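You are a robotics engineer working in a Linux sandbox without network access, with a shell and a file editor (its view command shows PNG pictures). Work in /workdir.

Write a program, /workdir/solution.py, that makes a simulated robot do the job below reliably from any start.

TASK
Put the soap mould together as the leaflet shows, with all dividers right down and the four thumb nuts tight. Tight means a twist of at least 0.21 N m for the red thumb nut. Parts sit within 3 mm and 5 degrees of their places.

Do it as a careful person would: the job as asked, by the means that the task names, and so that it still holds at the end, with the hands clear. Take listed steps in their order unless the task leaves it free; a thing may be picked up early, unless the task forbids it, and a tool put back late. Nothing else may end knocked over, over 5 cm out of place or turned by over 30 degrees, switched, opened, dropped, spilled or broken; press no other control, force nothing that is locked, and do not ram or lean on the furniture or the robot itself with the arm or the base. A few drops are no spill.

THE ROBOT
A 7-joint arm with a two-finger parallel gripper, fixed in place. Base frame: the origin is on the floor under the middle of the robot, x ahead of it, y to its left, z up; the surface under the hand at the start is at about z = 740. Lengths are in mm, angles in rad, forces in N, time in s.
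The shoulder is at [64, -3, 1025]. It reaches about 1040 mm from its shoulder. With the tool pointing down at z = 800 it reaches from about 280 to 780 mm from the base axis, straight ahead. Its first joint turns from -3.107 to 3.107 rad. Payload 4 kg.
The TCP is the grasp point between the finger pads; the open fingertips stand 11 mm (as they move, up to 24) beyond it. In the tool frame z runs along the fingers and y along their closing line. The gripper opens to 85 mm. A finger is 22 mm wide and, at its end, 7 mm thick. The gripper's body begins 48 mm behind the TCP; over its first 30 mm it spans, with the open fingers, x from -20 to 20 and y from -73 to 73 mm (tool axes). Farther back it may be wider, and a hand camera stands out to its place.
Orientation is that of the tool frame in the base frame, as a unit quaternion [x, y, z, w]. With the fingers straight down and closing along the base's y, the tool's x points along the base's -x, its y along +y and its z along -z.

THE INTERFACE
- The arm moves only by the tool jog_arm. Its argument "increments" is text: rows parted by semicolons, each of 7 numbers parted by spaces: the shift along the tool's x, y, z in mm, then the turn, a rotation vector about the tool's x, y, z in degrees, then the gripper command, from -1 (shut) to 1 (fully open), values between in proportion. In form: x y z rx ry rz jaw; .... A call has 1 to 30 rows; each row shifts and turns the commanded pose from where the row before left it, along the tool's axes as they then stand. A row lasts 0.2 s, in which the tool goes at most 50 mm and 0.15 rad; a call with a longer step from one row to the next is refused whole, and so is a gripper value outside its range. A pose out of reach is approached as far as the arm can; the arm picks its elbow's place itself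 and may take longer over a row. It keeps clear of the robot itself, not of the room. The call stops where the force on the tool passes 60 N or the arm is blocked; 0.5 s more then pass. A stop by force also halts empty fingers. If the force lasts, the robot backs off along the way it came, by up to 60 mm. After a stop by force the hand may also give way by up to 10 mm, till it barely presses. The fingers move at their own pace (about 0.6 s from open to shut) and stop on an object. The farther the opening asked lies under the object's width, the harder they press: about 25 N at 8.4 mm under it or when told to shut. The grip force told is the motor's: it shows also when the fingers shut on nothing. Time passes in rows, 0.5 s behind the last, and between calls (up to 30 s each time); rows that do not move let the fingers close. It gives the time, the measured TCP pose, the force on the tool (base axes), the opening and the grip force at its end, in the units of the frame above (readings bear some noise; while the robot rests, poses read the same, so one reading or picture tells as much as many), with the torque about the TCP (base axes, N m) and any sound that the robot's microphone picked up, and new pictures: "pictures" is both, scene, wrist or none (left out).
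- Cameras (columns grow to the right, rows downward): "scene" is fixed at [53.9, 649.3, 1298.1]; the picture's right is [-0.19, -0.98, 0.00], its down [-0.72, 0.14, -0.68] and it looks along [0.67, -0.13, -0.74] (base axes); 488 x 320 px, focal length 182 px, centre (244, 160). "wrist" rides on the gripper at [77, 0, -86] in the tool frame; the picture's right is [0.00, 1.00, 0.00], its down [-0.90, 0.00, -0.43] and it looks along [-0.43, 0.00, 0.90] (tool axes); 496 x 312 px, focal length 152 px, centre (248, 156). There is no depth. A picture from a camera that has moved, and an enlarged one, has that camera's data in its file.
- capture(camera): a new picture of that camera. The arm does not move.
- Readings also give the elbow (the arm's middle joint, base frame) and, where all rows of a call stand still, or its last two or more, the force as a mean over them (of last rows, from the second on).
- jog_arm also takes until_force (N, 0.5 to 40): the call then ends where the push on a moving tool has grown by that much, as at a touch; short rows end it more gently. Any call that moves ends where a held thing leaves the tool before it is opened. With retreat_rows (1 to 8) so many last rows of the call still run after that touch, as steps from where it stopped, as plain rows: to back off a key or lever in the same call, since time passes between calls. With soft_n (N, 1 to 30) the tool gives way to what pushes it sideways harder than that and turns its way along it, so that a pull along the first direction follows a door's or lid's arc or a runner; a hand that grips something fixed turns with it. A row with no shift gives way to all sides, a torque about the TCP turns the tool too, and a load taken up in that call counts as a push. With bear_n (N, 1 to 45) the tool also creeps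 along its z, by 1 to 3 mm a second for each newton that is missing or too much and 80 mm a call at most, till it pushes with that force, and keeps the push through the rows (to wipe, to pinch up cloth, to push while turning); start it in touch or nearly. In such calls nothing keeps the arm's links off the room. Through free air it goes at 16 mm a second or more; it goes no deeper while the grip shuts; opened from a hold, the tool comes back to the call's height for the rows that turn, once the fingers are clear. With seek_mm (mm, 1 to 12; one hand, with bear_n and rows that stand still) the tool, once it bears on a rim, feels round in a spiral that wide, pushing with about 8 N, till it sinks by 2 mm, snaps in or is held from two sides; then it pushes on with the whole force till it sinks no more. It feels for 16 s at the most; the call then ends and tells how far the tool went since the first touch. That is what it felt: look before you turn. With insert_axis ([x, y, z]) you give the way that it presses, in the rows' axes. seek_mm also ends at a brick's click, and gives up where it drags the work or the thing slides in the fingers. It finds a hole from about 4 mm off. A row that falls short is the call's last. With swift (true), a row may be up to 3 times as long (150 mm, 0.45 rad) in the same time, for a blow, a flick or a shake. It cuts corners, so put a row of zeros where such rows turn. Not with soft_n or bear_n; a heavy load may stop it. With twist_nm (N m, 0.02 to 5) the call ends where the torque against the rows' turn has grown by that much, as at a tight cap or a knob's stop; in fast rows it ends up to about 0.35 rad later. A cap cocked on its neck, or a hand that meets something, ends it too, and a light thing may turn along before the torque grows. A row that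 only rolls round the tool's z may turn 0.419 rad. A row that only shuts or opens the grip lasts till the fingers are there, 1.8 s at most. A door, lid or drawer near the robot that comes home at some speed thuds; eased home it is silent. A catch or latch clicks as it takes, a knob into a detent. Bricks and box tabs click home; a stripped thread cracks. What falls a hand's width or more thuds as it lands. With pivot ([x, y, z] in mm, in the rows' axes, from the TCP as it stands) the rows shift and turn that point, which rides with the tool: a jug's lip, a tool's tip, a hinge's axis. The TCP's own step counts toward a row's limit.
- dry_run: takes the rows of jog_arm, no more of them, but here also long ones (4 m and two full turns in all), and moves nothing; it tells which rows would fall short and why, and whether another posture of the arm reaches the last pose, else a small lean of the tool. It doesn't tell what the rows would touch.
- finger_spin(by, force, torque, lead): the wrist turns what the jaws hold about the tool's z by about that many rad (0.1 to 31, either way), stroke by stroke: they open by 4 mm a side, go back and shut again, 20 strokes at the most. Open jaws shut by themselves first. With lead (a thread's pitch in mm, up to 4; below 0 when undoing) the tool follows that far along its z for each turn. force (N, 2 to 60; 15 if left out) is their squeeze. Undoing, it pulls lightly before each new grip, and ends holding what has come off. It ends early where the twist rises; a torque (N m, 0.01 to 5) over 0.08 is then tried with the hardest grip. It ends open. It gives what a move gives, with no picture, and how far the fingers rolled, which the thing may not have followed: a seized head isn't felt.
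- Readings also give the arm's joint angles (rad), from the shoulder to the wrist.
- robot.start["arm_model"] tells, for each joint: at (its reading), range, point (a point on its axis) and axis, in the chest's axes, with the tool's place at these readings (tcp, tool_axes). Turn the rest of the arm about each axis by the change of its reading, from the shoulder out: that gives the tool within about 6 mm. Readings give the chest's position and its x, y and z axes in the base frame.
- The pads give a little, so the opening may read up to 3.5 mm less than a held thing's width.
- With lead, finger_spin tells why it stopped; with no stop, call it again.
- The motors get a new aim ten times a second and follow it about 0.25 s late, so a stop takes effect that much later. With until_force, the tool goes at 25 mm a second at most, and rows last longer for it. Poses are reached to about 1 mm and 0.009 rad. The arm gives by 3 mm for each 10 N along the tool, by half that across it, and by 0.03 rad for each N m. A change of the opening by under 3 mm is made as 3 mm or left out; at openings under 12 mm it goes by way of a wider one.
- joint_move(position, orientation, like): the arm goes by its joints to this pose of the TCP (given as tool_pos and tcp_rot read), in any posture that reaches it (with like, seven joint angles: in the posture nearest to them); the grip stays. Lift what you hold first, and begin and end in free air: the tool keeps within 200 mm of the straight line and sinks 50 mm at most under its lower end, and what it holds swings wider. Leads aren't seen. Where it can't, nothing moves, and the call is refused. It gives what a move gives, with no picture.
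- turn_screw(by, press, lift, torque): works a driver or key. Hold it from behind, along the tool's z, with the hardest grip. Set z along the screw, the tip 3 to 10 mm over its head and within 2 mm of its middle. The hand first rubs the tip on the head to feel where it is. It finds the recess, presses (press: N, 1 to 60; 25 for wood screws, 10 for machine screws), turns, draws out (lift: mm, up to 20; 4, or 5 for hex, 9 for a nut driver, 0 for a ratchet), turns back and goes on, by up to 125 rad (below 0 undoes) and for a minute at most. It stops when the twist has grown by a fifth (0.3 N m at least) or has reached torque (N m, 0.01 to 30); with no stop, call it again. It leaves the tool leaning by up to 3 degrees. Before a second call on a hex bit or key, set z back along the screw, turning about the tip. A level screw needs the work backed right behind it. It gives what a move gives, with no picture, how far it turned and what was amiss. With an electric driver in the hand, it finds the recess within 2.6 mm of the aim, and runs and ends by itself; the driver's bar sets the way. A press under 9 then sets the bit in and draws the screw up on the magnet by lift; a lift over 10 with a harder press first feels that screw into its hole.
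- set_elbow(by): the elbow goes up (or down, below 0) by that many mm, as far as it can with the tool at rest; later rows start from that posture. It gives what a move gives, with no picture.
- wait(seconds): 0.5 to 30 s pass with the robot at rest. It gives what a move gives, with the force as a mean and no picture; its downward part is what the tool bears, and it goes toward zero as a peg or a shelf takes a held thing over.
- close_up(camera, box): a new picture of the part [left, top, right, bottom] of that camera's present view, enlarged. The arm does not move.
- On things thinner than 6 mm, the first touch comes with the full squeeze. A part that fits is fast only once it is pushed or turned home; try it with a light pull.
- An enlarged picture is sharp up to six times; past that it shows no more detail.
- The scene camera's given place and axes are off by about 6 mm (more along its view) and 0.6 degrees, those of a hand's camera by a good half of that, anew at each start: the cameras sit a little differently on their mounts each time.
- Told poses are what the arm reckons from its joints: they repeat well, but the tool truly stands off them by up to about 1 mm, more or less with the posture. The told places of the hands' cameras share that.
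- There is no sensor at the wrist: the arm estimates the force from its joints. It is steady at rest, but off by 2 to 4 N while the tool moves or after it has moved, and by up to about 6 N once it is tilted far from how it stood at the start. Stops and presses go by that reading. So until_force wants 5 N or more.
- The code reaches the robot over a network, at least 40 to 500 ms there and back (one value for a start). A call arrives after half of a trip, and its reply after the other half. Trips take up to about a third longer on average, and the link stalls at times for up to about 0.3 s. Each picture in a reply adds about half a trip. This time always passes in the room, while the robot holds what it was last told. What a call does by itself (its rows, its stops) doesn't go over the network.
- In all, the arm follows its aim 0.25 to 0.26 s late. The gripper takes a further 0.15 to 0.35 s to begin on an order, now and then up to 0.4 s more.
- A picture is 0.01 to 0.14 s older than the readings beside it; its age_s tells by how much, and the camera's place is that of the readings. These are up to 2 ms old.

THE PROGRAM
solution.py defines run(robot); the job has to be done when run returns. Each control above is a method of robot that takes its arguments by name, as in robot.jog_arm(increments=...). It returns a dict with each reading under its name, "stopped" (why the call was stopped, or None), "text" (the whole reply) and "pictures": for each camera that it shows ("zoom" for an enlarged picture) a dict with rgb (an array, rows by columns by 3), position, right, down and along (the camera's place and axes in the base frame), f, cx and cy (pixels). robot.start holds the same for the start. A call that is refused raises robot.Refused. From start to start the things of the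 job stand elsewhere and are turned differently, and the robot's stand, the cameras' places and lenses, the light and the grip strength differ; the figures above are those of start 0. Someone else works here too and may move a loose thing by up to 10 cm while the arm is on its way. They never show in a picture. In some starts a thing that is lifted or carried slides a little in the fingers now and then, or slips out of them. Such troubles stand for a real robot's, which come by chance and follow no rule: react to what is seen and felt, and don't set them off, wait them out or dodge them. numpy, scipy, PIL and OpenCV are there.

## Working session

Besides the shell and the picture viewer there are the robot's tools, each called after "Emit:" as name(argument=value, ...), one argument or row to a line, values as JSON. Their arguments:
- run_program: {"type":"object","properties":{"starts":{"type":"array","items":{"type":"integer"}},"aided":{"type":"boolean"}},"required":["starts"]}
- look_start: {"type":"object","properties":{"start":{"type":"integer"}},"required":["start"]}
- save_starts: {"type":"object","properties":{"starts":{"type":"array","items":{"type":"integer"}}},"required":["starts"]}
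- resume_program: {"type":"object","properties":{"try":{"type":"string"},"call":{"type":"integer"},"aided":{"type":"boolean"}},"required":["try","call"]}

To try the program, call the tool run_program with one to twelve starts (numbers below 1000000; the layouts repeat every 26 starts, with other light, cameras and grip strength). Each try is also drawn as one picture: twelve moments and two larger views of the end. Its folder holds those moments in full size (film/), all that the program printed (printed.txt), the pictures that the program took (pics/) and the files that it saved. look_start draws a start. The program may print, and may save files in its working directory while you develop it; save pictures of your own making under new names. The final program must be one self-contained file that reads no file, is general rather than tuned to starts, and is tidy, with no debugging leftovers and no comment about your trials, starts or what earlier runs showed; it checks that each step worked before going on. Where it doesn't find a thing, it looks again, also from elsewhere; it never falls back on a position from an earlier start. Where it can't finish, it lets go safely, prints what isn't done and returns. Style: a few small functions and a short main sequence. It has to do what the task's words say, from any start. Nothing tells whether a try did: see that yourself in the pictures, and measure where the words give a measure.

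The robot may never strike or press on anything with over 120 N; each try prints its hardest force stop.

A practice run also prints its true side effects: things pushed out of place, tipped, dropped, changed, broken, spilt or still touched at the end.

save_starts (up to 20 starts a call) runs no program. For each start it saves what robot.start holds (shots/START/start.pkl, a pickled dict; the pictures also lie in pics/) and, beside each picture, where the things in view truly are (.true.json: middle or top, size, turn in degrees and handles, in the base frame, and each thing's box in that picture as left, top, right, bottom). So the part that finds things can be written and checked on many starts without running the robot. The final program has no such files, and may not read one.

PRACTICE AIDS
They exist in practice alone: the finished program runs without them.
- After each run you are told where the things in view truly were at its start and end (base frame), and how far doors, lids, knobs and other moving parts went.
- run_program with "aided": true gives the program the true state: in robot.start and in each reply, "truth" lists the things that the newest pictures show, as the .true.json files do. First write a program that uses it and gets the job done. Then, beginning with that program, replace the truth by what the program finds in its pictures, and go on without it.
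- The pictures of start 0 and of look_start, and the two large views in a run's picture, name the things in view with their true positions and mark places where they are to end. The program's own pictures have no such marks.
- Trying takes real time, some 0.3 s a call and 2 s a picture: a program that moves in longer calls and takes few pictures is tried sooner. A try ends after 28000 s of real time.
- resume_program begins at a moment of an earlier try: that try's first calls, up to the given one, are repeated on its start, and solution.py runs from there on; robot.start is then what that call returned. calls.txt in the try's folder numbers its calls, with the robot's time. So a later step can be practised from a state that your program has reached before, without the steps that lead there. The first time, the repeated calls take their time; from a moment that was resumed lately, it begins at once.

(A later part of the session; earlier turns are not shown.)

```bash
cd /workdir; cat src/70_bench.py src/75_plan.py src/90_main.py
```

```text
# ---------------------------------------------------------------- knowing where things are

TABLE = 740.0


class Bench:
    """The robot, and what it knows of the things on the table."""

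    def __init__(self, robot):
        self.arm = Arm(robot)
        self.camera = Camera(self.arm)
        self.board = Part(BOARD, shift(*self.arm.pose[:2, 3], TABLE + BOARD.size[2]))
        self.holders, self.loose, self.seated = [], [], {}
        self.held = self.hold = self.origin = None
        self.unsure = False

    @property
    def table(self):
        return self.board.pose[2, 3] - BOARD.size[2]

    @property
    def mould(self):
        return [self.board, *self.seated.values()]

    @property
    def parts(self):
        return self.mould + self.holders + self.loose

    def missing(self, shape):
        return sum(kind is shape for kind, _ in SEATS) - sum(part.shape is shape for part in self.parts)

    def travel(self, goal):
        """Goes to the tool pose above all parts, and short of the leaflet behind the board."""
        arm = self.arm
        hanging = 40
        if max(tilt(goal), tilt(arm.pose)) > 35 * DEG:
            hanging = norm(apply(self.hold, self.held.shape.bounds), axis=1).max() if self.held else 70
        height = max(part.outline[:, 2].max() for part in self.parts if part is not self.held) + hanging + 42
        near = norm(goal[:2, 3] - arm.pose[:2, 3]) < 120 and norm(gap(goal, arm.pose)[3:]) < 30 * DEG
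        radius = norm(self.board.middle[:2] - arm.shoulder[:2]) - 40
        if not near and min(tilt(goal), tilt(arm.pose)) > 35 * DEG:
            arm.go(*arm.route(arm.cartesian([radius, arm.bearing(arm.pose[:3, 3]), height, 0, 0, 0, 0]), height))
        arm.go(*arm.route(goal, height, np.inf if near else radius))
        if arm.askew:
            arm.straighten()
            arm.go(*arm.route(goal, height, radius))


def find_pad(bench):
    """Places the board by its pink pad, if the camera shows all of that."""
    view = bench.camera.tile([0, 0, *bench.camera.size])
    for outline in blobs(view, "pink"):
        points = view.on_level(outline, bench.board.pose[2, 3])[:, :2].astype(np.float32)
        middle, sides, angle = cv2.minAreaRect(points)
        if max(sides) > 90 and cv2.contourArea(points) > 6000:
            bench.board.pose = shift(*middle, bench.board.pose[2, 3]) @ turn(z=(angle + 90 * (sides[0] < sides[1])) * DEG)
            return np.allclose(sorted(sides), PAD.size[1::-1], rtol=0.08)
    return None


def find_board(bench):
    """Looks round for the board, and then at it from above."""
    arm, board = bench.arm, bench.board
    first = arm.bearing(arm.pose[:3, 3])
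    for swing in (0, -50, 50, -100, 100):
        arm.go(*arm.route(arm.cartesian([430, first + swing * DEG, TABLE + 360, 0, 0, 0, 0]), TABLE + 350))
        for _ in range(3):
            if find_pad(bench) is None:
                break
            above = shift(*board.middle) @ turn(z=arm.bearing(board.middle)) @ shift(-110, 0, 330) @ DOWN
            arm.go(*arm.route(arm.in_reach(above), TABLE + 330))
            if find_pad(bench):
                if np.sin(arm.bearing(board.middle) - heading(board.pose)) < 0:
                    board.pose = board.pose @ HALF_TURN
                return
    raise Trouble("the board is not to be seen")


def calibrate_camera(bench):
    """Views the board from all sides. Returns the share of its edges that then lie where they should."""
    arm, board, views = bench.arm, bench.board, []
    for facing, lean, back in ((-130, 0, 0), (-60, 0, 180), (0, -30, 0), (60, 0, 180), (130, 0, 0)):
        foot = shift(*board.pose[:3, 3]) @ turn(z=arm.bearing(board.middle)) @ shift(-back)
        tool = foot @ turn(z=facing * DEG) @ turn(y=lean * DEG) @ shift(-70, 0, 210) @ DOWN
        bench.travel(arm.in_reach(tool, board.middle))
        views += bench.camera.shoot(board.outline, 2)
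    return calibrate(bench.camera, board, views)


def prepare(bench):
    bench.arm.grip(85)
    bench.arm.straighten()
    for least in (0.88, 0.83, 0.75):
        find_board(bench)
        if calibrate_camera(bench) > least:
            return
    raise Trouble("the camera could not be calibrated on the board")


def panorama(bench, swing):
    """Views of the whole table, from places that are turned by the swing about the robot."""
    arm, views = bench.arm, []
    width, height = bench.camera.size / 3
    places = [(380, angle, 0) for angle in (-42, 0, 42)] + [(620, angle, -15) for angle in (42, 14, -14, -42)]
    for radius, angle, lean in places:
        bearing = arm.bearing(bench.board.middle) + (angle + swing) * DEG
        bench.travel(arm.in_reach(arm.cartesian([radius, bearing, bench.table + 345, 0, 0, lean * DEG, 0])))
        views += [bench.camera.tile([left, top, left + width, top + height])
                  for left in (width / 2, width * 1.5) for top in (0, height)]
    return views


def views_over(bench, middle, facing, points, places):
    """Views of the points from places above the middle, with the camera's side of the hand facing that way."""
    arm, views = bench.arm, []
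    tools = [shift(*middle) @ turn(z=facing) @ shift(ahead - 70, aside, 180) @ DOWN for ahead, aside in places]
    for tool in sorted(tools, key=lambda tool: norm(tool[:3, 3] - arm.pose[:3, 3])):
        bench.travel(arm.in_reach(tool, middle))
        views += bench.camera.shoot(points, 3)
    return views


def refit(bench, part, views, span, lean=0.0):
    """Fits a part that may have shifted by the span, and tipped by the lean."""
    spin = 0 if part.shape is NUT else span / 2
    upward = np.eye(3)[np.argmax(abs(part.pose[2, :3]))]
    return fit([part], views, bench.parts, np.r_[span * (1 - upward), spin * upward],
               np.r_[span * (1 - upward) + (0.1 + lean) * upward, spin * upward + lean * (1 - upward)])


def refit_mould(bench, views, span):
    spin = min(span / 2, 15)
    return fit(bench.mould, views, bench.parts, [span, span, 0, 0, 0, spin], [span, span, 0.1, 0.01, 0.01, spin])


def track_mould(bench, views):
    """Follows the board, with all that sits on it, to where the views show it."""
    start = bench.board.pose
    for span in (8, 25, 50, 100):
        if refit_mould(bench, views, span) > 0.5:
            return
        move(bench.mould, gap(bench.board.pose, start))
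    raise Trouble("the board is not to be seen")


def survey(bench, swing=0):
    """Looks over the whole table and finds the parts that are not yet in the mould."""
    views = panorama(bench, swing)
    track_mould(bench, views)
    bench.loose = [part for part in bench.loose if refit(bench, part, views, 2) > 0.5]
    for shape, top in STANDING.items():
        if bench.missing(shape):
            bench.loose += find(shape, bench.missing(shape), views, bench.mould + bench.loose, [bench.table + top])
    dividers = [part for part in bench.loose if "divider" in part.shape.name]
    if len(dividers) == 4 and not bench.holders:
        middle = np.mean([part.middle[:2] for part in dividers], 0)
        bench.holders = [Part(HOLDER, shift(*middle, bench.table + 22) @ turn(z=heading(dividers[0].pose)) @ QUARTER_TURN)]
    return views


def search_lost(bench, shape, views):
    """Finds parts however they lie, and makes sure of each from close by."""
    heights, rolls = bench.table + np.arange(2, 110, 2), np.arange(0, 360, 6) * DEG
    for part in find(shape, bench.missing(shape), views, bench.parts, heights, rolls):
        close = views_over(bench, part.middle, bench.arm.bearing(part.middle), part.outline, ((-50, -70), (-50, 70), (50, 0)))
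        if refit(bench, part, views + close, 3, lean=3) > 0.4:
            bench.loose.append(part)


def review(bench, index, part):
    """Looks whether the part is right down in its seat, and counts it as seated if so."""
    board, trials = bench.board, []
    foot = (board.pose @ SEATS[index][1])[:3, 3] - [0, 0, SEATS[index][1][2, 3]]
    views = views_over(bench, foot, heading(board.pose) + np.pi / 2, board.outline, ((-10, -70), (70, 70)))
    track_mould(bench, views)
    for each in bench.mould:
        refit(bench, each, views, 0.9)
    seat = board.pose @ SEATS[index][1]
    for height in (0, 3, 6, 9):
        part.pose = raised(seat, height)
        trials.append((refit(bench, part, views, 1.5, lean=1) - 0.02 * part.error(seat)[2], part.pose))
    quality, part.pose = max(trials, key=lambda trial: trial[0])
    if quality < 0.4:
        raise Trouble(f"the {part.shape.name} is not where it was put")
    if (part.error(seat) < [2.7, 2.7, 2.3]).all():
        bench.loose.remove(part)
        bench.seated[index] = part
# ---------------------------------------------------------------- planning a grasp

Plan = namedtuple("Plan", "cost pose tool width opening goal")
HOPELESS = 200


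def distances(points, boxes):
    """Distance from each point to the nearest box, below zero inside it."""
    outside = np.maximum(boxes[:, 0] - points[:, None], points[:, None] - boxes[:, 1])
    return (norm(np.maximum(outside, 0), axis=2) + np.minimum(outside.max(2), 0)).min(1)


def clearance(bench, tool, opening, parts):
    """The least distance between the hand, here and on its way in or out, and the table or the parts."""
    hand = hand_boxes(opening) - [[0, 0, 45], [0, 0, 0]]
    corners = apply(tool, [corner for each in hand for corner in itertools.product(*each.T)])
    least = corners[:, 2].min() - bench.table
    for part in parts:
        if least > -1 and norm(part.middle - tool[:3, 3]) < (450 if tilt(tool) > 35 * DEG else 300):
            least = min(least, distances(apply(inv(tool), part.outline), hand).min(),
                        distances(apply(inv(part.pose), corners), part.shape.boxes).min())
    return least


def grasps(shape):
    """Tool poses in the part's frame, each with the width between the pads and a cost."""
    length, thickness, height = shape.size
    sides = [(np.eye(4), thickness, height)]
    if height > 20:
        sides += [(shift(0, side * thickness / 2, -height / 2) @ turn(x=-side * np.pi / 2), height, thickness) for side in (-1, 1)]
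    offsets = [offset for offset in range(-105, 106, 15) if abs(offset) < length / 2 - 10]
    pitches = np.radians([0, -40, 40] if shape is NUT else [0, -12, 12, -24, 24, -40, 40])
    for (side, width, room), offset, pitch in itertools.product(sides, offsets, pitches):
        cost = abs(offset) / 30 + (offset / 25) ** 2 + abs(pitch) / (16 * DEG)
        deepest = min(room - min(1.5, room / 6) - 11 * abs(np.sin(pitch)), 11.5 if shape is NUT else 30)
        for depth in [30, 22] if deepest == 30 else [deepest] if deepest > 0.45 * room else []:
            for facing in [np.eye(4)] if shape is NUT else [np.eye(4), HALF_TURN]:
                tip = side @ shift(offset, 0, -depth) @ facing @ turn(y=pitch) @ DOWN
                yield tip @ shift(z=-fingertip(width)), width, cost + 2 * (depth == 22)


def awkwardness(arm, tool, lean_price):
    """A cost for a tool pose that is tilted, out of reach or near the end of a wrist joint's range."""
    if tilt(tool) > 95 * DEG:
        return HOPELESS
    leant = arm.in_reach(tool)
    angles = abs(arm.wrist_angles(leant)) / DEG
    cramped = tilt(tool) > 35 * DEG and norm((arm.wrist(tool) - arm.shoulder)[:2]) < arm.span[0] + 30
    return (tilt(tool) / (32 * DEG) + lean_price * norm(gap(tool, leant)[3:]) / DEG
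            + np.maximum(angles - [125, 100, 125], 0).sum() / 8 + HOPELESS * (cramped or (angles > [160, 114, 171]).any()))


def plan(bench, part, goals):
    """The best way to take the part and bring it to one of the goals, which are poses on the board."""
    arm, shape, options = bench.arm, part.shape, []
    others = [other for other in bench.parts if other is not part]
    poses = [part.pose @ same for same in symmetries(shape)]
    screwing = shape is NUT and len(goals) == 1
    for grasp, width, cost in grasps(shape):
        takes = [(awkwardness(arm, pose @ grasp, 0.4 if shape is LONG_WALL else 1.5), pose) for pose in poses]
        for take_cost, pose in [take for take in takes if take[0] < HOPELESS]:
            for goal in goals:
                put = bench.board.pose @ goal @ grasp
                put_cost = awkwardness(arm, raised(put, shape.size[2] + 10), 0 if screwing else 5)
                options.append((cost + take_cost + put_cost, pose, pose @ grasp, width, put, goal))
    best = Plan(HOPELESS, *[None] * 5)
    for cost, pose, take, width, put, goal in sorted(options, key=lambda option: option[0]):
        if cost >= best.cost:
            break
        tool = arm.in_reach(take)
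        opening = min(width + 10 + 35 * abs(tool[:3, 2] @ take[:3, 1]), 85)
        room = clearance(bench, tool, opening, bench.parts)
        room = min(room, clearance(bench, put, width + 10, others) + 1.5) if room > -1 else room
        cost += 3 * max(3 - room, 0) + HOPELESS * (room < -1) + 320 * abs(tool[:3, 2] @ pose[:3, 0]) * screwing
        if cost < best.cost:
            best = Plan(cost, pose, tool, width, opening, goal)
    return best


def rests(bench, shape):
    """Poses on the board in which a fallen part can be stood up for a better grasp."""
    length, thickness, height = shape.size
    if shape is NUT:  # on a bar
        return [shift(x, 0, 62 + height) @ turn(z=angle * DEG) for x in (-112, 112) for angle in range(0, 360, 45)]
    if "divider" in shape.name:  # across the near wall, leaning on a post
        return [shift(x, -76.5, 50) @ turn(z=angle) @ shift(8.5 / np.tan(angle), -8.5) @ turn(x=-10 * DEG)
                @ shift(0, -thickness / 2, height)
                for x in (-112, 112) for angle in np.radians([-130, -110, -90, -70, -50, 50, 70, 90, 110, 130])]
    if 0 in bench.seated:  # across the near wall
        return [shift(0, -77.5, 50 + height) @ turn(z=angle * DEG) for angle in range(0, 360, 15) if 25 < angle % 90 < 65]
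    return [turn(z=angle * DEG) @ shift(height / 2, 0, length / 2) @ turn(y=np.pi / 2) for angle in range(0, 360, 20)]  # on end
# ---------------------------------------------------------------- the job

def attempt(step, *arguments):
    """Runs a step and returns whether it went through. What stopped it is printed."""
    try:
        step(*arguments)
    except Exception as trouble:
        print(f"{step.__name__}: {trouble}.")
        return False
    return True


def fill_seat(bench, index):
    for swing in (0, 0, 0, 14, -14, 35, -35, 0, 0, 14, -14, 0):
        if not bench.unsure or attempt(look_again, bench, swing):
            bench.unsure = not attempt(fit_next, bench, index)
        if index in bench.seated:
            return
    raise Trouble(f"the {SEATS[index][0].name} could not be fitted")


def assemble(bench):
    prepare(bench)
    survey(bench)
    for index in range(len(SEATS)):
        fill_seat(bench, index)


def run(robot):
    bench = Bench(robot)
    attempt(assemble, bench)
    attempt(free_hand, bench)
    undone = [shape.name for index, (shape, _) in enumerate(SEATS) if index not in bench.seated]
    print(f"Not in place: {', '.join(undone)}." if undone else "The mould is together and its nuts are tight.")
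```

```bash
cd /workdir; cat src/10_geom.py src/20_shapes.py src/30_arm.py; cat dev/ed.py
```

```text
"""Assembles the soap mould: long walls, short walls, white and blue dividers, clamp bars, thumb nuts.

Poses are 4 x 4 matrices in the base frame (mm). A part's frame lies in the middle of its top face,
x along its length and z up; a wall's grooves are on its +y side.
"""
import itertools
from collections import namedtuple
from functools import cached_property

import cv2
import numpy as np
from scipy.ndimage import gaussian_filter1d
from scipy.spatial.transform import Rotation

DEG = np.pi / 180


class Trouble(Exception):
    """A step did not work out."""


# ---------------------------------------------------------------- poses

def shift(x=0.0, y=0.0, z=0.0):
    pose = np.eye(4)
    pose[:3, 3] = x, y, z
    return pose


def turn(x=0.0, y=0.0, z=0.0):
    pose = np.eye(4)
    pose[:3, :3] = Rotation.from_rotvec([x, y, z]).as_matrix()
    return pose


def twist(six):
    return shift(*six[:3]) @ turn(*six[3:])


def gap(a, b):
    """Shift and rotation vector that lead from pose a to pose b, in a's axes."""
    step = inv(a) @ b
    return np.r_[step[:3, 3], Rotation.from_matrix(step[:3, :3]).as_rotvec()]


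def blend(a, b, share):
    return a @ twist(gap(a, b) * share)


def apply(pose, points):
    return np.asarray(points, float) @ pose[:3, :3].T + pose[:3, 3]


def heading(pose):
    return np.arctan2(pose[1, 0], pose[0, 0])


def tilt(tool):
    """How far a tool pose is from pointing straight down."""
    return np.arccos(np.clip(-tool[2, 2], -1, 1))


def unit(vectors):
    return vectors / np.maximum(norm(vectors, axis=-1, keepdims=True), 1e-9)


def corner_angle(a, b, opposite):
    """The angle between two sides of a triangle."""
    return np.arccos(np.clip((a * a + b * b - opposite * opposite) / (2 * a * b), -1, 1))


def wrap(angle):
    return (angle + np.pi) % (2 * np.pi) - np.pi


def raised(pose, height):
    return shift(z=height) @ pose


inv, norm = np.linalg.inv, np.linalg.norm
DOWN = turn(x=np.pi)
HALF_TURN, QUARTER_TURN = turn(z=np.pi), turn(z=np.pi / 2)

# ---------------------------------------------------------------- the parts

def box(x, y, z):
    """The lower and the upper corner of a box, from its range along each axis."""
    return np.sort(np.array([x, y, z], float).T, axis=0)


def within(points, boxes):
    points, boxes = np.asarray(points)[..., None, :], np.reshape(boxes, (-1, 2, 3))
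    return ((points > boxes[:, 0]) & (points < boxes[:, 1])).all(-1).any(-1)


class Shape:
    """A solid made of boxes, and points on its edges: place, direction, the two faces' normals, and rounding."""

    def __init__(self, name, size, colour):
        self.name, self.size, self.colour = name, np.array(size, float), colour
        self.bounds = box((-size[0] / 2, size[0] / 2), (-size[1] / 2, size[1] / 2), (-size[2], 0))
        self.boxes, self.edges, self.rounding = np.zeros((0, 2, 3)), np.zeros((0, 5, 3)), 0.0

    def line(self, start, end, faces=((0, 0, 1), (0, 0, 1)), rounding=0.0):
        start, end = np.array(start, float), np.array(end, float)
        length = norm(end - start)
        count = int(2 * np.sqrt(length / 4)) + 1
        for share in (np.arange(count) + 0.5) / count:
            place = start + (end - start) * (1.2 + share * (length - 2.4)) / length
            self.edges = np.r_[self.edges, [[place, (end - start) / length, *faces, [rounding] * 3]]]

    def block(self, cuts=(), rounding=0.0):
        self.rounding = rounding
        corners = np.clip(np.vstack([self.bounds, *cuts]), *self.bounds)
        marks = [np.unique(column) for column in corners.T]
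        for cell in itertools.product(*[zip(column, column[1:]) for column in marks]):
            if not within(box(*cell).mean(0), cuts):
                self.boxes = np.r_[self.boxes, [box(*cell)]]
        for cell, axis, signs in itertools.product(self.boxes, range(3), itertools.product((-1, 1), repeat=2)):
            along, *faces = np.roll(np.eye(3), -axis, 0) * np.c_[[1, *signs]]
            half = (cell[1] - cell[0]) / 2
            middle = cell.mean(0) + sum(faces) * half
            if not within(middle + 0.1 * np.array([faces[0] - faces[1], faces[1] - faces[0]]), self.boxes).any():
                self.line(middle - along * half, middle + along * half, faces, rounding)
        return self

    def rings(self, centres, radius, count=12):
        """The rims of round holes or hubs, on the top face and on the bottom face."""
        for (x, y), angle, side in itertools.product(centres, np.arange(count) * 2 * np.pi / count, (1, -1)):
            out, up = np.array([np.cos(angle), np.sin(angle), 0]), [0, 0, side]
            place = [x, y, self.size[2] * (side - 1) / 2] + out * radius
            self.edges = np.r_[self.edges, [[place, np.cross(up, out), up, up, [0] * 3]]]
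        return self

    def rods(self, centres, radius, heights):
        for x, y in centres:
            for side in (-1, 1):
                self.line((x, y, heights[0]), (x, y, heights[1]), np.zeros((2, 3)), side * radius)
            stout = 0.7 * radius
            self.boxes = np.r_[self.boxes, [box((x - stout, x + stout), (y - stout, y + stout), heights)]]
        return self

    def patch(self, x, y):
        corners = [(x, y, 0), (-x, y, 0), (-x, -y, 0), (x, -y, 0)]
        for start, end in zip(corners, corners[1:] + corners[:1]):
            self.line(start, end)
        return self


def slots(places, width, y=(-99, 99), z=(-99, 99)):
    return [box((x - width / 2, x + width / 2), y, z) for x in places]


POSTS = [(x, y) for x in (-112, 112) for y in (-76.5, 76.5)]
POST_HEIGHT = 76
BOARD = Shape("board", (280, 200, 20), "white").block(rounding=1.5).patch(90, 67.5).rods(POSTS, 3, (0, POST_HEIGHT - 2))
PAD = Shape("pad", (180, 135, 0), "pink").patch(90, 67.5)
LONG_WALL = Shape("long wall", (260, 18, 50), "wood").block(
    slots((-96, 96), 13.2, y=(4, 9)) + slots((-30, 30), 5.2, y=(4, 9)), 0.5).rings([(-112, 0), (112, 0)], 3.8)
SHORT_WALL = Shape("short wall", (142, 12, 50), "wood").block(slots((-22.5, 22.5), 5.2, y=(2, 6)), 0.5)
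WHITE = Shape("white divider", (186, 4, 48), "white").block(slots((-30, 30), 5.2, z=(-24, 0)), 0.3)
BLUE = Shape("blue divider", (142, 4, 48), "blue").block(slots((-22.5, 22.5), 5.2, z=(-48, -24)), 0.3)
BAR = Shape("clamp bar", (184, 36, 12), "metal").block(rounding=0.5).rings([(-76.5, 0), (76.5, 0)], 4)
NUT = Shape("thumb nut", (28, 28, 16), "red").rings([(0, 0)], 13.6, 24).rings([(0, 0)], 3.3).rods([(0, 0)], 14, (-16, 0))
HOLDER = Shape("holder", (150, 120, 22), "wood").block(slots((-57, -19, 19, 57), 6, z=(-14, 0)))
STANDING = {LONG_WALL: 50, SHORT_WALL: 50, BLUE: 56, WHITE: 56, BAR: 12, NUT: 16}  # tops above the table as laid out
SEATS = ([(LONG_WALL, side @ shift(0, -76.5, 50)) for side in (np.eye(4), HALF_TURN)]
         + [(SHORT_WALL, side @ shift(96, 0, 50) @ QUARTER_TURN) for side in (np.eye(4), HALF_TURN)]
         + [(WHITE, side @ shift(0, 22.5, 48)) for side in (np.eye(4), HALF_TURN)]
         + [(BLUE, side @ shift(30, 0, 48) @ QUARTER_TURN) for side in (np.eye(4), HALF_TURN)]
         + [(BAR, side @ shift(112, 0, 62) @ QUARTER_TURN) for side in (np.eye(4), HALF_TURN)]
         + [(NUT, shift(*POSTS[corner], 78)) for corner in (0, 3, 1, 2)])


def symmetries(shape):
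    """The turns that leave a part as it was."""
    over = shift(z=-shape.size[2]) @ turn(y=np.pi)
    if "wall" in shape.name:
        return [np.eye(4), over]
    spins = [turn(z=angle * DEG) for angle in range(0, 360, 15 if shape is NUT else 180)]
    return spins + [spin @ over for spin in spins if "divider" not in shape.name]


def hand_boxes(opening):
    """Boxes round the camera, the body, the fingers and their links, in the tool frame."""
    tip, pad = fingertip(opening), opening / 2
    boxes = [box((20, 100), (-35, 35), (-115, -70)), box((-45, 45), (-60, 60), (-300, -78)),
             box((-20, 20), (-73, 73), (-78, -56))]
    for side in (-1, 1):
        boxes += [box((-11, 11), (side * pad, side * (pad + 8)), (tip - 15, tip)),
                  box((-11, 11), (side * pad, side * (pad + 14)), (tip - 38, tip - 15)),
                  box((-20, 20), (side * (pad + 1.5), side * (pad + 32)), (-56, tip - 37))]
    return np.array(boxes)


def fingertip(opening):
    return 24.5 - 13.4 * ((opening - 12) / 73) ** 2


class Part:
    def __init__(self, shape, pose):
        self.shape, self.pose = shape, pose

    @property
    def middle(self):
        return apply(self.pose, self.shape.bounds.mean(0))

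    @property
    def outline(self):
        return apply(self.pose, self.shape.edges[:, 0])

    @property
    def core(self):
        """Points spread through the inside of the part's bounds."""
        shares = np.array(list(itertools.product(np.linspace(0.1, 0.9, 9), (0.3, 0.7), (0.3, 0.7))))
        return apply(self.pose, self.shape.bounds[0] + shares * self.shape.size)

    def clashes(self, others):
        return any(within(apply(inv(b.pose), a.core), b.shape.boxes).mean() > 0.08
                   for other in others for a, b in ((self, other), (other, self)))

    def error(self, pose):
        """How far the part's ends are from those of the pose: along it, across it and in height."""
        ends = [[side * self.shape.size[0] / 2, 0, 0] for side in (-1, 1)]
        ends = np.zeros((1, 3)) if self.shape is NUT else ends
        return min((abs(apply(inv(pose) @ self.pose @ same, ends) - ends).max(0) for same in symmetries(self.shape)), key=norm)

# ---------------------------------------------------------------- the arm

ROW_UNITS = np.array([1, 1, 1, DEG, DEG, DEG])


class Arm:
    """Moves the tool to absolute poses. The aim is the pose that the motors are holding, averaged over the readings."""

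    def __init__(self, robot):
        self.robot = robot
        self.read(robot.start)
        self.resync()
        self.jaw, self.gripped = 85.0, 0.0
        model = robot.start["arm_model"]
        joints = np.array(model["point"]) + robot.start["chest position"]
        self.shoulder = np.r_[joints[0, :2], joints[1, 2]]
        self.hand_length = norm(joints[5] - robot.start["chest position"] - model["tcp"])
        self.links = fore, upper = norm(joints[5] - joints[3]), norm(joints[3] - joints[1])
        folded = np.sqrt(upper ** 2 + fore ** 2 + 2 * upper * fore * np.cos(model["range"][3][1]))
        self.span = folded + 8, upper + fore - 3

    def read(self, reply):
        self.reply = reply
        self.pose = shift(*reply["tool_pos"]) @ turn(*Rotation.from_quat(reply["tcp_rot"]).as_rotvec())
        self.width = reply["grip_width"]

    def resync(self):
        self.aim, self.samples = self.pose, 1

    def bearing(self, point):
        return np.arctan2(point[1] - self.shoulder[1], point[0] - self.shoulder[0])

    def wrist(self, pose):
        return pose[:3, 3] - pose[:3, 2] * self.hand_length

    def wrist_angles(self, pose):
        """About the angles that the last three joints have at this tool pose, with the elbow up."""
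        ahead = self.wrist(pose) - self.shoulder
        slope = np.arctan2(norm(ahead[:2]), ahead[2]) + corner_angle(norm(ahead), *self.links)
        hand = inv(turn(z=np.arctan2(ahead[1], ahead[0])) @ turn(y=slope)) @ pose @ HALF_TURN
        return np.array([np.arctan2(hand[1, 2], hand[0, 2]), np.arccos(hand[2, 2]), -np.arctan2(hand[2, 1], -hand[2, 0])])

    def in_reach(self, pose, pivot=None):
        """The pose, leant about the pivot as little as brings it into reach."""
        pivot = pose[:3, 3] if pivot is None else pivot
        hand, back = self.wrist(pose) - pivot, self.shoulder - pivot
        distance = norm(hand - back)
        now, wanted = corner_angle(norm(hand), norm(back), np.array([distance, np.clip(distance, *self.span)]))
        return shift(*pivot) @ turn(*unit(np.cross(back, hand)) * (wanted - now)) @ shift(*-pivot) @ pose

    def send(self, poses, **options):
        """One call with a row for each pose. What a row loses by rounding, the next one makes up for."""
        leg, rows = [self.aim], []
        for pose in poses:
            row = gap(leg[-1], pose) / ROW_UNITS
            row = np.r_[row[:3].round(1), row[3:].round(2)]
            leg.append(leg[-1] @ twist(row * ROW_UNITS))
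            rows.append(" ".join(f"{value:.2f}" for value in row) + f" {self.jaw / 42.5 - 1:.4f}")
        self.read(self.robot.jog_arm(increments=";".join(rows), **options))
        self.aim, stopped = leg[-1], self.reply["stopped"]
        if stopped:
            passed = [blend(a, b, share) for a, b in zip(leg, leg[1:]) for share in np.linspace(0, 1, 21)]
            self.aim = min(passed, key=lambda pose: norm(gap(pose, self.pose) * [1, 1, 1, 50, 50, 50]))
            if "as much as was asked" not in stopped:
                self.resync()
        if self.width < self.gripped - 2.5:
            raise Trouble("the part slipped out of the fingers")
        return stopped

    def follow(self, poses, step=40.0, **options):
        """Goes through the poses in straight lines. Returns whether a force ended the move."""
        path = []
        for start, end in zip([self.aim, *poses], poses):
            six = gap(start, end)
            count = int(max(norm(six[:3]) / step, norm(six[3:]) / 0.13)) + 1
            path += [blend(start, end, (i + 1) / count) for i in range(count)]
        path += [path[-1]] * 2
        stopped = any(self.send(path[first:first + 30], **options) for first in range(0, len(path), 30))
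        if norm(gap(self.aim, self.pose)[:3]) > 2.5:
            self.resync()
        elif not stopped and not options:
            self.samples = min(self.samples + 1, 8)
            self.aim = blend(self.aim, self.pose, 1 / self.samples)
        return stopped

    def go(self, *poses, **options):
        """A move through free air."""
        if self.follow(poses, **options):
            raise Trouble("the arm was stopped: " + self.reply["stopped"])

    def feel(self, *poses, force=7.0, step=3.0):
        """A slow move that ends at a touch. Returns whether it touched."""
        return self.follow(poses, step, until_force=force)

    def grip(self, opening):
        self.jaw = float(np.clip(opening, 0, 85))
        self.read(self.robot.jog_arm(increments=f"0 0 0 0 0 0 {self.jaw / 42.5 - 1:.4f}"))
        self.gripped = 0.0 if opening else self.width

    @property
    def askew(self):
        """Whether the elbow has wandered far round to one side."""
        return abs(self.reply["joint angles"][0] - self.bearing(self.wrist(self.pose))) > 1.2

    def straighten(self):
        """Takes the plain elbow-up posture, with the hand high above the table."""
        bearing = self.bearing(self.pose[:3, 3])
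        self.follow(self.route(self.cartesian([400, bearing, 1090, 0, 0, 0, 0]), 1090))
        facing = np.clip(self.reply["joint angles"][6], -2.2, 2.2)
        for radius, height in ((380, 1090), (330, 1150), (450, 1120)):
            home = self.cartesian([radius, bearing, height, facing, 0, 0, 0])
            try:
                self.read(self.robot.joint_move(position=home[:3, 3].tolist(),
                                                orientation=Rotation.from_matrix(home[:3, :3]).as_quat().tolist(),
                                                like=[float(bearing), 0.2, 0, 1.5, 0, 1.4, float(facing)]))
                break
            except self.robot.Refused:
                self.read(self.robot.set_elbow(by=150))
        self.resync()

    def spin(self, **options):
        """Turns a nut. Returns why that stopped."""
        self.read(self.robot.finger_spin(**options))
        self.resync()
        self.jaw, self.gripped = self.width, 0.0
        return self.reply["stopped"] or ""

    def polar(self, pose):
        """Radius, bearing, height, heading against the bearing, and lean of a tool pose."""
        bearing = self.bearing(pose[:3, 3])
        axis = np.cross([0, 0, -1], pose[:3, 2])
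        lean = axis * np.arctan2(norm(axis), -pose[2, 2]) / max(norm(axis), 1e-9)
        facing = wrap(heading(turn(*-lean) @ pose) - bearing)
        radius = norm(pose[:2, 3] - self.shoulder[:2])
        return np.r_[radius, bearing, pose[2, 3], facing, apply(turn(z=-bearing), lean)]

    def cartesian(self, polar):
        radius, bearing, height, facing = polar[:4]
        place = shift(*self.shoulder[:2]) @ turn(z=bearing) @ shift(radius, 0, height)
        return place @ turn(*polar[4:]) @ turn(z=facing) @ DOWN

    def route(self, goal, height, radius=np.inf):
        """Poses that rise to the height, swing round the shoulder within the radius and come down at the goal."""
        start, end = self.polar(self.aim), self.polar(goal)
        for polar, roll in ((start, self.reply["joint angles"][6]), (end, self.wrist_angles(goal)[2])):
            polar[3] = roll + wrap(polar[3] - roll)
        corners = [start, start.copy(), start.copy(), end.copy(), end.copy(), end]
        for corner in corners[1:5]:
            corner[2] = max(corner[2], height)
        for corner in corners[2:4]:
            corner[0] = min(corner[0], radius)
        poses = []
        for a, b in zip(corners, corners[1:]):
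            count = int(np.ceil(norm((b - a) * [1, max(a[0], b[0]), 1, 280, 280, 280, 280]) / 35))
            poses += [self.in_reach(self.cartesian(a + (b - a) * (i + 1) / count)) for i in range(count)]
        return poses or [goal]

def sub(path,old,new):
    path=__import__('glob').glob('/workdir/'+path+'*')[0]
    s=open(path).read();assert s.count(old)==1,(path,old,s.count(old));open(path,'w').write(s.replace(old,new))
def between(path,a,b,new):
    path=__import__('glob').glob('/workdir/'+path+'*')[0]
    s=open(path).read();i=s.index(a);j=s.index(b,i) if b else len(s);open(path,'w').write(s[:i]+new+s[j:])
```

```bash
cd /workdir; cat src/40_camera.py src/50_fit.py src/60_find.py
```

```text
# ---------------------------------------------------------------- pictures

COLOURS = {  # ranges of log(red / green), of log(blue / green) and of green
    "wood": box((0.03, 0.33), (-0.6, -0.11), (15, 256)), "blue": box((-0.8, -0.13), (0.07, 0.6), (15, 256)),
    "red": box((0.3, 2), (-0.4, 0.1), (-1, 256)), "pink": box((0.18, 0.6), (0.02, 0.3), (30, 256)),
    "white": box((-0.1, 0.14), (-0.2, 0.12), (70, 256)), "metal": box((-0.1, 0.14), (-0.17, 0.12), (40, 256))}


def camera_pose(picture):
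    pose = shift(*picture["position"])
    axes = np.column_stack([picture["right"], picture["down"], picture["along"]])
    pose[:3, :3] = Rotation.from_matrix(axes).as_matrix()
    return pose


def edge_field(image, clear):
    """For each pixel a vector at twice its gradient's angle, whose length nears 1 for gradients well above clear."""
    image = cv2.GaussianBlur(image, (0, 0), 0.6)
    x, y = cv2.Sobel(image, -1, 1, 0) / 8, cv2.Sobel(image, -1, 0, 1) / 8
    field = np.dstack([(x * x - y * y).sum(2), (2 * x * y).sum(2)])
    return field / (norm(field, axis=2, keepdims=True) + np.float32(clear ** 2))


def sample(image, pixels):
    """The image's values at the pixels."""
    flat = (pixels.reshape(-1, 2) - 0.5).astype(np.float32)
    rows = np.resize(flat, (len(flat) // 256 + 1, 256, 2))
    values = cv2.remap(image, rows, None, cv2.INTER_LINEAR, borderMode=cv2.BORDER_REPLICATE)
    return values.reshape(-1, image.shape[2])[:len(flat)].reshape(*pixels.shape[:-1], image.shape[2])


def coloured(colours, name):
    red, green, blue = np.moveaxis(np.log(colours + 20.0), -1, 0)
    return within(np.stack([red - green, blue - green, colours[..., 1]], -1), COLOURS[name])


class View:
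    """One picture, with the poses of the camera and of the hand that it was taken with."""

    def __init__(self, picture, tool=None, mount=None, opening=0.0):
        self.image = np.asarray(picture["rgb"])
        self.focal, self.centre = picture["f"], np.array([picture["cx"], picture["cy"]])
        self.tool, self.opening = tool, opening
        self.pose = camera_pose(picture) if tool is None else tool @ mount

    def project(self, points):
        local = apply(inv(self.pose), points)
        depth = np.maximum(local[..., 2], 1e-3)
        return self.centre + self.focal * local[..., :2] / depth[..., None], depth

    def contains(self, pixels, margin=2):
        return ((pixels > margin) & (pixels < np.array(self.image.shape[1::-1]) - margin)).all(-1)

    def on_level(self, pixels, height):
        """The points at this height that the pixels show."""
        flat = (pixels - self.centre) / self.focal
        rays = flat @ self.pose[:3, :2].T + self.pose[:3, 2]
        return self.pose[:3, 3] + rays * ((height - self.pose[2, 3]) / np.minimum(rays[..., 2], -0.05))[..., None]

    def colours(self, pixels):
        return sample(self.image.astype(np.float32), pixels)

    @cached_property
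    def edges(self):
        return edge_field(np.log(self.image.astype(np.float32) + 20), 0.03)

    @cached_property
    def broad_edges(self):
        return cv2.GaussianBlur(self.edges, (0, 0), 1.0)

    @cached_property
    def segments(self):
        """The two ends of each straight edge in brightness or in hue."""
        logs = np.log(self.image + 20.0)
        layers = logs.mean(2) * 95 - 280, (logs[..., 0] - logs[..., 2]) * 150 + 128
        found = [cv2.createLineSegmentDetector().detect(np.clip(layer, 0, 255).astype(np.uint8))[0] for layer in layers]
        ends = np.vstack([np.zeros((0, 1, 4))] + [each for each in found if each is not None]).reshape(-1, 2, 2) + 0.5
        return ends[norm(ends[:, 1] - ends[:, 0], axis=1) > 25]


class Camera:
    """The wrist camera. Its mount starts as told and is corrected by calibration."""

    def __init__(self, arm):
        self.arm, self.picture = arm, arm.robot.start["pictures"]["wrist"]
        self.told_mount = self.mount = inv(arm.pose) @ camera_pose(self.picture)
        self.size = np.array(np.shape(self.picture["rgb"])[1::-1])

    def tile(self, box):
        picture = self.arm.robot.close_up(camera="wrist", box=[int(round(edge)) for edge in box])["pictures"]["zoom"]
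        return View(picture, camera_pose(picture) @ inv(self.told_mount), self.mount, self.arm.width)

    def cover(self, low, high, zoom):
        """The boxes of overlapping enlarged pictures that cover this part of the camera's field."""
        overlap = 0.02 * self.size
        size = np.round(self.size / zoom + overlap)
        counts = np.maximum(np.ceil((high - low - overlap) / (size - overlap)), 1).astype(int)
        stride = (high - low - size) / np.maximum(counts - 1, 1)
        corners = [(low + high - size) / 2 + stride * (cell - (counts - 1) / 2) for cell in np.ndindex(*counts)]
        return [np.r_[corner, corner + size] for corner in np.clip(np.round(corners), 0, self.size - size)]

    def centre_column(self):
        """Enlarged pictures of the strip in which a held part shows."""
        return [self.tile(box) for box in self.cover(self.size * [0.5, 0], self.size * [0.5, 1], 3)]

    def shoot(self, points, zoom):
        """Enlarged pictures of those of the points that are in the camera's field."""
        whole = View(self.picture, self.arm.pose, self.mount)
        pixels = whole.project(points)[0]
        pixels = pixels[whole.contains(pixels)]
        if not len(pixels):
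            return []
        boxes = self.cover(np.maximum(pixels.min(0) - 6, 0), np.minimum(pixels.max(0) + 6, self.size), zoom)
        return [self.tile(box) for box in boxes if ((pixels > box[:2]) & (pixels < box[2:])).all(1).sum() >= 3]
# ---------------------------------------------------------------- fitting a part's edges to pictures

def hidden(eye, points, pose, boxes, margin):
    """Which points lie behind one of the boxes, seen from the eye."""
    eye, points = (eye - pose[:3, 3]) @ pose[:3, :3], (points - pose[:3, 3]) @ pose[:3, :3]
    walls = (boxes + np.outer([-1, 1], margin) - eye).T
    times = walls[..., None] / (points - eye + 1e-9).T[:, None, None]
    enter, leave = times.min(1).max(0), times.max(1).min(0)
    return ((enter < leave) & (enter < 1) & (leave > 0)).any(0)


def levers(frame, points, slopes):
    """Turns rates of change with a point's place into rates of change with a twist of the frame."""
    slopes = slopes @ frame[:3, :3]
    return np.concatenate([slopes, np.cross(apply(inv(frame), points)[:, None], slopes)], -1)


class Sight:
    """The edge points of a part that one view can show, but for those of faces that show as mere slivers."""

    def __init__(self, view, part, others):
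        shape, eye = part.shape, view.pose[:3, 3]
        inside = view.contains(view.project(apply(part.pose, shape.edges[:, 0]))[0], 4)
        place, along, first, second, rounding = shape.edges[inside].transpose(1, 0, 2)
        ray = unit(apply(inv(part.pose), eye) - place)
        side, corner = unit(np.cross(along, ray)), first + second
        facing = np.array([(ray * first).sum(1), (ray * second).sum(1)])
        outward = np.where((side * corner).sum(1, keepdims=True) < 0, -side, side)
        seen = place + rounding * (np.where((facing > 0).all(0)[:, None], unit(corner), outward) - corner)
        points = apply(part.pose, seen)
        pixels, depth = view.project(points)
        axes = view.pose[:3, :3].T
        slopes = (view.focal * axes[:2] - (pixels - view.centre)[..., None] * axes[2]) / depth[:, None, None]
        directions = along @ part.pose[:3, :3].T
        forward = unit(np.einsum("nij,nj->ni", slopes, directions))
        across = forward[:, ::-1] * [1, -1]
        beyond = view.project(apply(part.pose, seen - np.array([second, first]) * shape.size))[0]
        widths = abs(((beyond - pixels) * across).sum(2)) * (facing > 0) * (first != second).any(1)
        keep = (facing.max(0) >= 0) & ~((widths * depth > 0.6 * view.focal) & (widths < 3.5)).any(0)
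        keep &= (norm(np.cross(along, ray), axis=1) > 0.25) & (depth > 30)
        screens = [(part.pose, shape.boxes, [-0.05 - 0.6 * shape.rounding] * 3)]
        screens += [(other.pose, other.shape.boxes, [0.5, 0.5, -0.5]) for other in others
                    if other is not part and norm(other.pose[:3, 3] - part.pose[:3, 3]) < 260]
        if view.tool is not None:
            screens.append((view.tool, hand_boxes(view.opening)[2:], [1, -0.5, 0]))
        for screen in screens:
            if keep.any():
                keep[keep] = ~hidden(eye, points[keep], *screen)
        self.view, self.points, self.directions, self.pixels = view, points[keep], directions[keep], pixels[keep]
        self.slopes, self.along, self.across = slopes[keep], forward[keep], across[keep]
        self.scale = view.focal / np.median(depth[keep]) if keep.any() else 0

    def rates(self, frame):
        return np.einsum("ni,nij->nj", self.across, levers(frame, self.points, self.slopes))

    def support(self, frame, twists, blur):
        """How well the picture's edges agree with the part's after each of the twists."""
        field = cv2.GaussianBlur(self.view.edges, (0, 0), max(0.5, blur * self.scale))
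        moved = self.pixels[:, None] - 0.5 + np.einsum("nij,mj->nmi", levers(frame, self.points, self.slopes), twists)
        found = cv2.remap(field, moved.astype(np.float32), None, cv2.INTER_LINEAR)
        x, y = self.across.T[..., None]
        return np.maximum(found[..., 0] * (x * x - y * y) + found[..., 1] * 2 * x * y, 0).sum(0)

    def misses(self, reach):
        """Pixels from each edge point to the nearest clear edge in the picture; nan where there is none."""
        offsets = np.arange(-reach - 3, reach + 3.1, 0.5)
        line = self.pixels[:, None] + self.across[:, None] * offsets[:, None]
        strip = np.array(np.split(self.view.colours(np.vstack([line + self.along[:, None] * step
                                                               for step in (-1.5, 0, 1.5)])), 3))
        strip /= strip.mean((0, 2), keepdims=True) + 20
        slope = norm(gaussian_filter1d(strip.mean(0), 1.6, axis=1, order=1), axis=2) * 2
        skew = gaussian_filter1d(norm(strip[2] - strip[0], axis=2), 1.6, axis=1) / 3
        before, here, after = slope[:, :-2], slope[:, 1:-1], slope[:, 2:]
        peaks = (here > before) & (here >= after) & (here > 0.012) & (here > 1.3 * skew[:, 1:-1])
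        places = offsets[1:-1] + 0.25 * (after - before) / np.maximum(2 * here - before - after, 1e-9)
        merit = np.where(peaks & (abs(places) < reach), np.minimum(here, 0.08) / (1 + (2 * places / reach) ** 2), 0)
        return np.where(merit.any(1), places[np.arange(len(places)), merit.argmax(1)], np.nan)


def sights(views, group, others):
    every = [Sight(view, part, others) for view in views for part in group]
    return [sight for sight in every if len(sight.points) > 2]


def move(group, step):
    """Twists the group's first part and takes the rest along."""
    change = group[0].pose @ twist(step) @ inv(group[0].pose)
    for part in group:
        part.pose = change @ part.pose


def robust_step(rates, misses, spread, offset):
    """The step that best explains the misses, outliers aside, for unknowns with this prior spread about -offset."""
    rates, misses = rates[np.isfinite(misses)] * spread, misses[np.isfinite(misses)]
    step = np.zeros(len(spread))
    for scale in (2, 1, 0.7, 0.5, 0.5):
        weighted = rates.T / (1 + ((misses - rates @ step) / scale) ** 2)
        step = np.linalg.solve(weighted @ rates + np.eye(len(spread)),
                               weighted @ misses - offset / np.maximum(spread, 1e-9))
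    return step * spread


def search(group, views, others, span):
    """Moves the group to the best pose on ever finer grids, within the span of each of its six freedoms."""
    size = np.r_[1, 1, 1, [group[0].shape.size[0] / 3] * 3]
    while (span * size).max() > 1:
        step = max((span * size).max() / 7, 0.3)
        twists = np.array(list(itertools.product(*[np.arange(-count, count + 1) for count in
                                                   np.round(span * size / step)]))) * step / size
        scores = sum(sight.support(group[0].pose, twists, step / 2) for sight in sights(views, group, others))
        if np.any(scores):
            move(group, twists[np.argmax(scores)])
        span = np.minimum(span, 1.2 * step / size)


def fit(group, views, others, span, spread):
    """Fits a rigid group of parts to the views. Returns the share of edges found, in the direction that has least."""
    span, spread = np.array([span, spread]) * [1, 1, 1, DEG, DEG, DEG]
    search(group, views, others, span)
    start = group[0].pose
    for reach in (3, 2, 1.5):
        seen, frame = sights(views, group, others), group[0].pose
        if not seen:
            return 0.0
        rates = np.vstack([sight.rates(frame) for sight in seen])
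        misses = np.concatenate([sight.misses(reach) for sight in seen])
        step = robust_step(rates, misses, spread, gap(start, frame))
        move(group, step)
    good = abs(misses - rates @ step) < 1
    lengthwise = abs(np.vstack([sight.directions for sight in seen]) @ frame[:3, 0]) > 0.7
    return min(good[kind].sum() / (kind.sum() + 2) for kind in (lengthwise, ~lengthwise))


def calibrate(camera, board, views):
    """Corrects the camera's mount, together with the board's pose, from views of the board from all sides."""
    spread = np.r_[4, 4, 6, [0.5 * DEG] * 3, 20, 20, 20, 0, 0, 5 * DEG]
    for shape, reach in ((PAD, 32), (PAD, 24), (PAD, 24), (PAD, 12), (PAD, 6), (BOARD, 4), (BOARD, 2), (BOARD, 2)):
        seen = sights(views, [Part(shape, board.pose)], [])
        rates = np.vstack([np.c_[-sight.rates(sight.view.pose), sight.rates(board.pose)] for sight in seen])
        misses = np.concatenate([sight.misses(reach) for sight in seen])
        offset = np.r_[gap(camera.told_mount, camera.mount), np.zeros(6)]
        step = robust_step(rates * 2 / reach, misses * 2 / reach, spread, offset)
        camera.mount, board.pose = camera.mount @ twist(step[:6]), board.pose @ twist(step[6:])
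        for view in views:
            view.pose = view.tool @ camera.mount
    return np.mean(abs(misses - rates @ step) < 1)
# ---------------------------------------------------------------- finding parts

def agreement(views, points, directions, faces=None):
    """For each point on an edge, the summed agreement of the views with it, and how many of them see it."""
    total, count = np.zeros((2, *points.shape[:-1]))
    for view in views:
        pixels, depth = view.project(points)
        seen = view.contains(pixels) & (depth > 30)
        if faces is not None and seen.any():
            seen[seen] = (np.einsum("nij,nj->ni", faces[seen], view.pose[:3, 3] - points[seen]) >= 0).any(1)
        if seen.any():
            x, y = unit(view.project(points[seen] + directions[seen])[0] - pixels[seen]).T
            found = sample(view.broad_edges, pixels[seen])
            total[seen] += np.maximum(found[:, 0] * (y * y - x * x) - found[:, 1] * 2 * x * y, 0)
            count[seen] += 1
    return total, count


def rate(views, poses, edges):
    """For each pose how well the views show these edges; those along the part and the others count alike."""
    turned = np.einsum("mij,nkj->mnki", poses[:, :3, :3], edges[:, :4])
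    total, count = agreement(views, turned[:, :, 0] + poses[:, None, :3, 3], turned[:, :, 1], turned[:, :, 2:])
    lengthwise = abs(edges[:, 1, 0]) > 0.7
    return np.mean([total[:, kind].sum(1) / (count[:, kind].sum(1) + kind.sum() / 2)
                    for kind in (lengthwise, ~lengthwise) if kind.any()], 0)


def lines(views, colour, heights):
    """The ends of straight edges in space that have the colour on one side, the clearest first."""
    shares, found = np.linspace(0.05, 0.95, 7), []
    first, last = np.indices((len(heights),) * 2).reshape(2, -1, 1)
    levels = np.round(first + (last - first) * shares).astype(int)
    for view in views:
        ends = view.segments
        pixels = ends[:, :1] + (ends[:, 1:] - ends[:, :1]) * shares[:, None]
        across = unit(ends[:, 1:] - ends[:, :1])[..., ::-1] * [2.5, -2.5]
        keep = coloured(view.colours(np.array([pixels - across, pixels + across])), colour).mean(2).max(0) > 0.55
        points = view.on_level(pixels[keep, :, None], heights)
        directions = np.broadcast_to(unit(points[:, -1:] - points[:, :1]), points.shape)
        elsewhere = [other for other in views if norm(other.pose[:3, 3] - view.pose[:3, 3]) > 20]
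        for line, total, count in zip(points, *agreement(elsewhere, points, directions)):
            scores = total[range(7), levels].sum(1) / (count[range(7), levels].sum(1) + 7)
            start, end = line[0, levels[:, 0]], line[-1, levels[:, -1]]
            length = norm(end - start, axis=1)
            best = np.argmax(scores * (abs(end - start)[:, 2] < 0.7 * length))
            found.append((scores[best] * min(length[best], 120) ** 0.5, start[best], end[best]))
    return [line[1:] for line in sorted(found, key=lambda line: -line[0])]


def box_guesses(shape, views, heights, rolls):
    """Rated poses of a box-like part that has one of its long edges on a line in the pictures."""
    outline, tried = Shape("", shape.size, "").block().edges[::2], []
    for start, end in lines(views, shape.colour, heights):
        length, along = norm(end - start), unit(end - start)
        if len(tried) == 60:
            break
        if length > shape.size[0] + 8 or any((norm(apply(old, [start, end]) * [0.03, 1, 1], axis=1) < 1.8).all() for old in tried):
            continue
        frame = shift(*(start + end) / 2) @ turn(z=np.arctan2(along[1], along[0])) @ turn(y=-np.arcsin(along[2]))
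        tried.append(inv(frame))
        poses = np.array([frame @ turn(x=roll) @ shift(y=side * shape.size[1] / 2) for roll in rolls for side in (-1, 1)])
        stretch = outline[abs(outline[:, 1, 0]) > 0.7].copy()
        stretch[:, 0, 0] *= length / shape.size[0]
        slack = (shape.size[0] - length) / 2 + 6
        for pose in poses[np.argsort(-rate(views, poses, stretch))[:1 + (len(rolls) > 1)]]:
            slid = np.array([pose @ shift(x) for x in np.arange(-slack, slack, 2.0)])
            scores = rate(views, slid, outline)
            yield scores.max(), slid[scores.argmax()]


def blobs(view, colour):
    """The outlines of the patches of a colour."""
    mask = coloured(cv2.GaussianBlur(view.image, (0, 0), 1), colour).astype(np.uint8)
    return [each[:, 0] + 0.5 for each in cv2.findContours(mask, cv2.RETR_EXTERNAL, cv2.CHAIN_APPROX_NONE)[0] if len(each) > 20]


def nut_guesses(shape, views, heights, rolls):
    """Rated poses of a nut at each red patch of about its size."""
    turns = [np.eye(4)] + [turn(z=angle) @ turn(x=np.pi / 2) for angle in np.arange(0, 180, 15) * DEG if len(rolls) > 1]
    for view in views:
        for outline in blobs(view, shape.colour):
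            if 15 < np.ptp(view.on_level(outline, heights[0]), axis=0).max() < 70:
                middles = view.on_level((outline.min(0) + outline.max(0)) / 2, heights - shape.size[2] / 2)
                poses = np.array([shift(*middle) @ each @ shift(z=shape.size[2] / 2) for middle in middles for each in turns])
                scores = rate(views, poses, shape.edges)
                yield scores.max(), poses[scores.argmax()]


def colour_share(part, views, others):
    """How much of the part shows in its own colour."""
    hits = [False]
    for view in views:
        points = part.core
        points = points[within(apply(inv(part.pose), points), part.shape.boxes) | (part.shape is NUT)]
        for other in others:
            points = points[~hidden(view.pose[:3, 3], points, other.pose, other.shape.boxes, [0] * 3)]
        points = points[~hidden(view.pose[:3, 3], points, view.tool, hand_boxes(view.opening)[2:], [0] * 3)]
        pixels = view.project(points)[0]
        hits += list(coloured(view.colours(pixels[view.contains(pixels)]), part.shape.colour))
    return np.mean(hits)


def find(shape, wanted, views, others, heights, rolls=(0,)):
    """Up to so many parts of the shape besides the others, with a top edge at these heights and at these rolls."""
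    level, found, tried = len(rolls) == 1, [], []
    lean, spin = 0 if level else 3, 0 if shape is NUT else 2
    flips = [np.eye(4)] + [HALF_TURN] * ("wall" in shape.name)
    flips += [shift(z=-shape.size[2]) @ DOWN] * ("divider" in shape.name and not level)
    guesses = (nut_guesses if shape is NUT else box_guesses)(shape, views, np.array(heights, float), rolls)
    for score, pose in sorted(guesses, key=lambda guess: -guess[0]):
        guess = Part(shape, pose)
        if len(found) == wanted or len(tried) == wanted + 8:
            break
        if guess.clashes(others + found) or any(norm(guess.middle - old) < 4 for old in tried):
            continue
        tried.append(guess.middle)
        parts = [Part(shape, pose @ flip) for flip in flips]
        qualities = [fit([part], views, others + found, [3, 2, 0, 0, 0, spin / 2], [3, 3, 0.5 + lean, lean, lean, spin]) for part in parts]
        best = parts[np.argmax(qualities)]
        share = colour_share(best, views, others + found)
        if max(qualities) > 0.4 and share > 0.35 and score * max(qualities) > 0.2:
            found.append(best)
    return found
```

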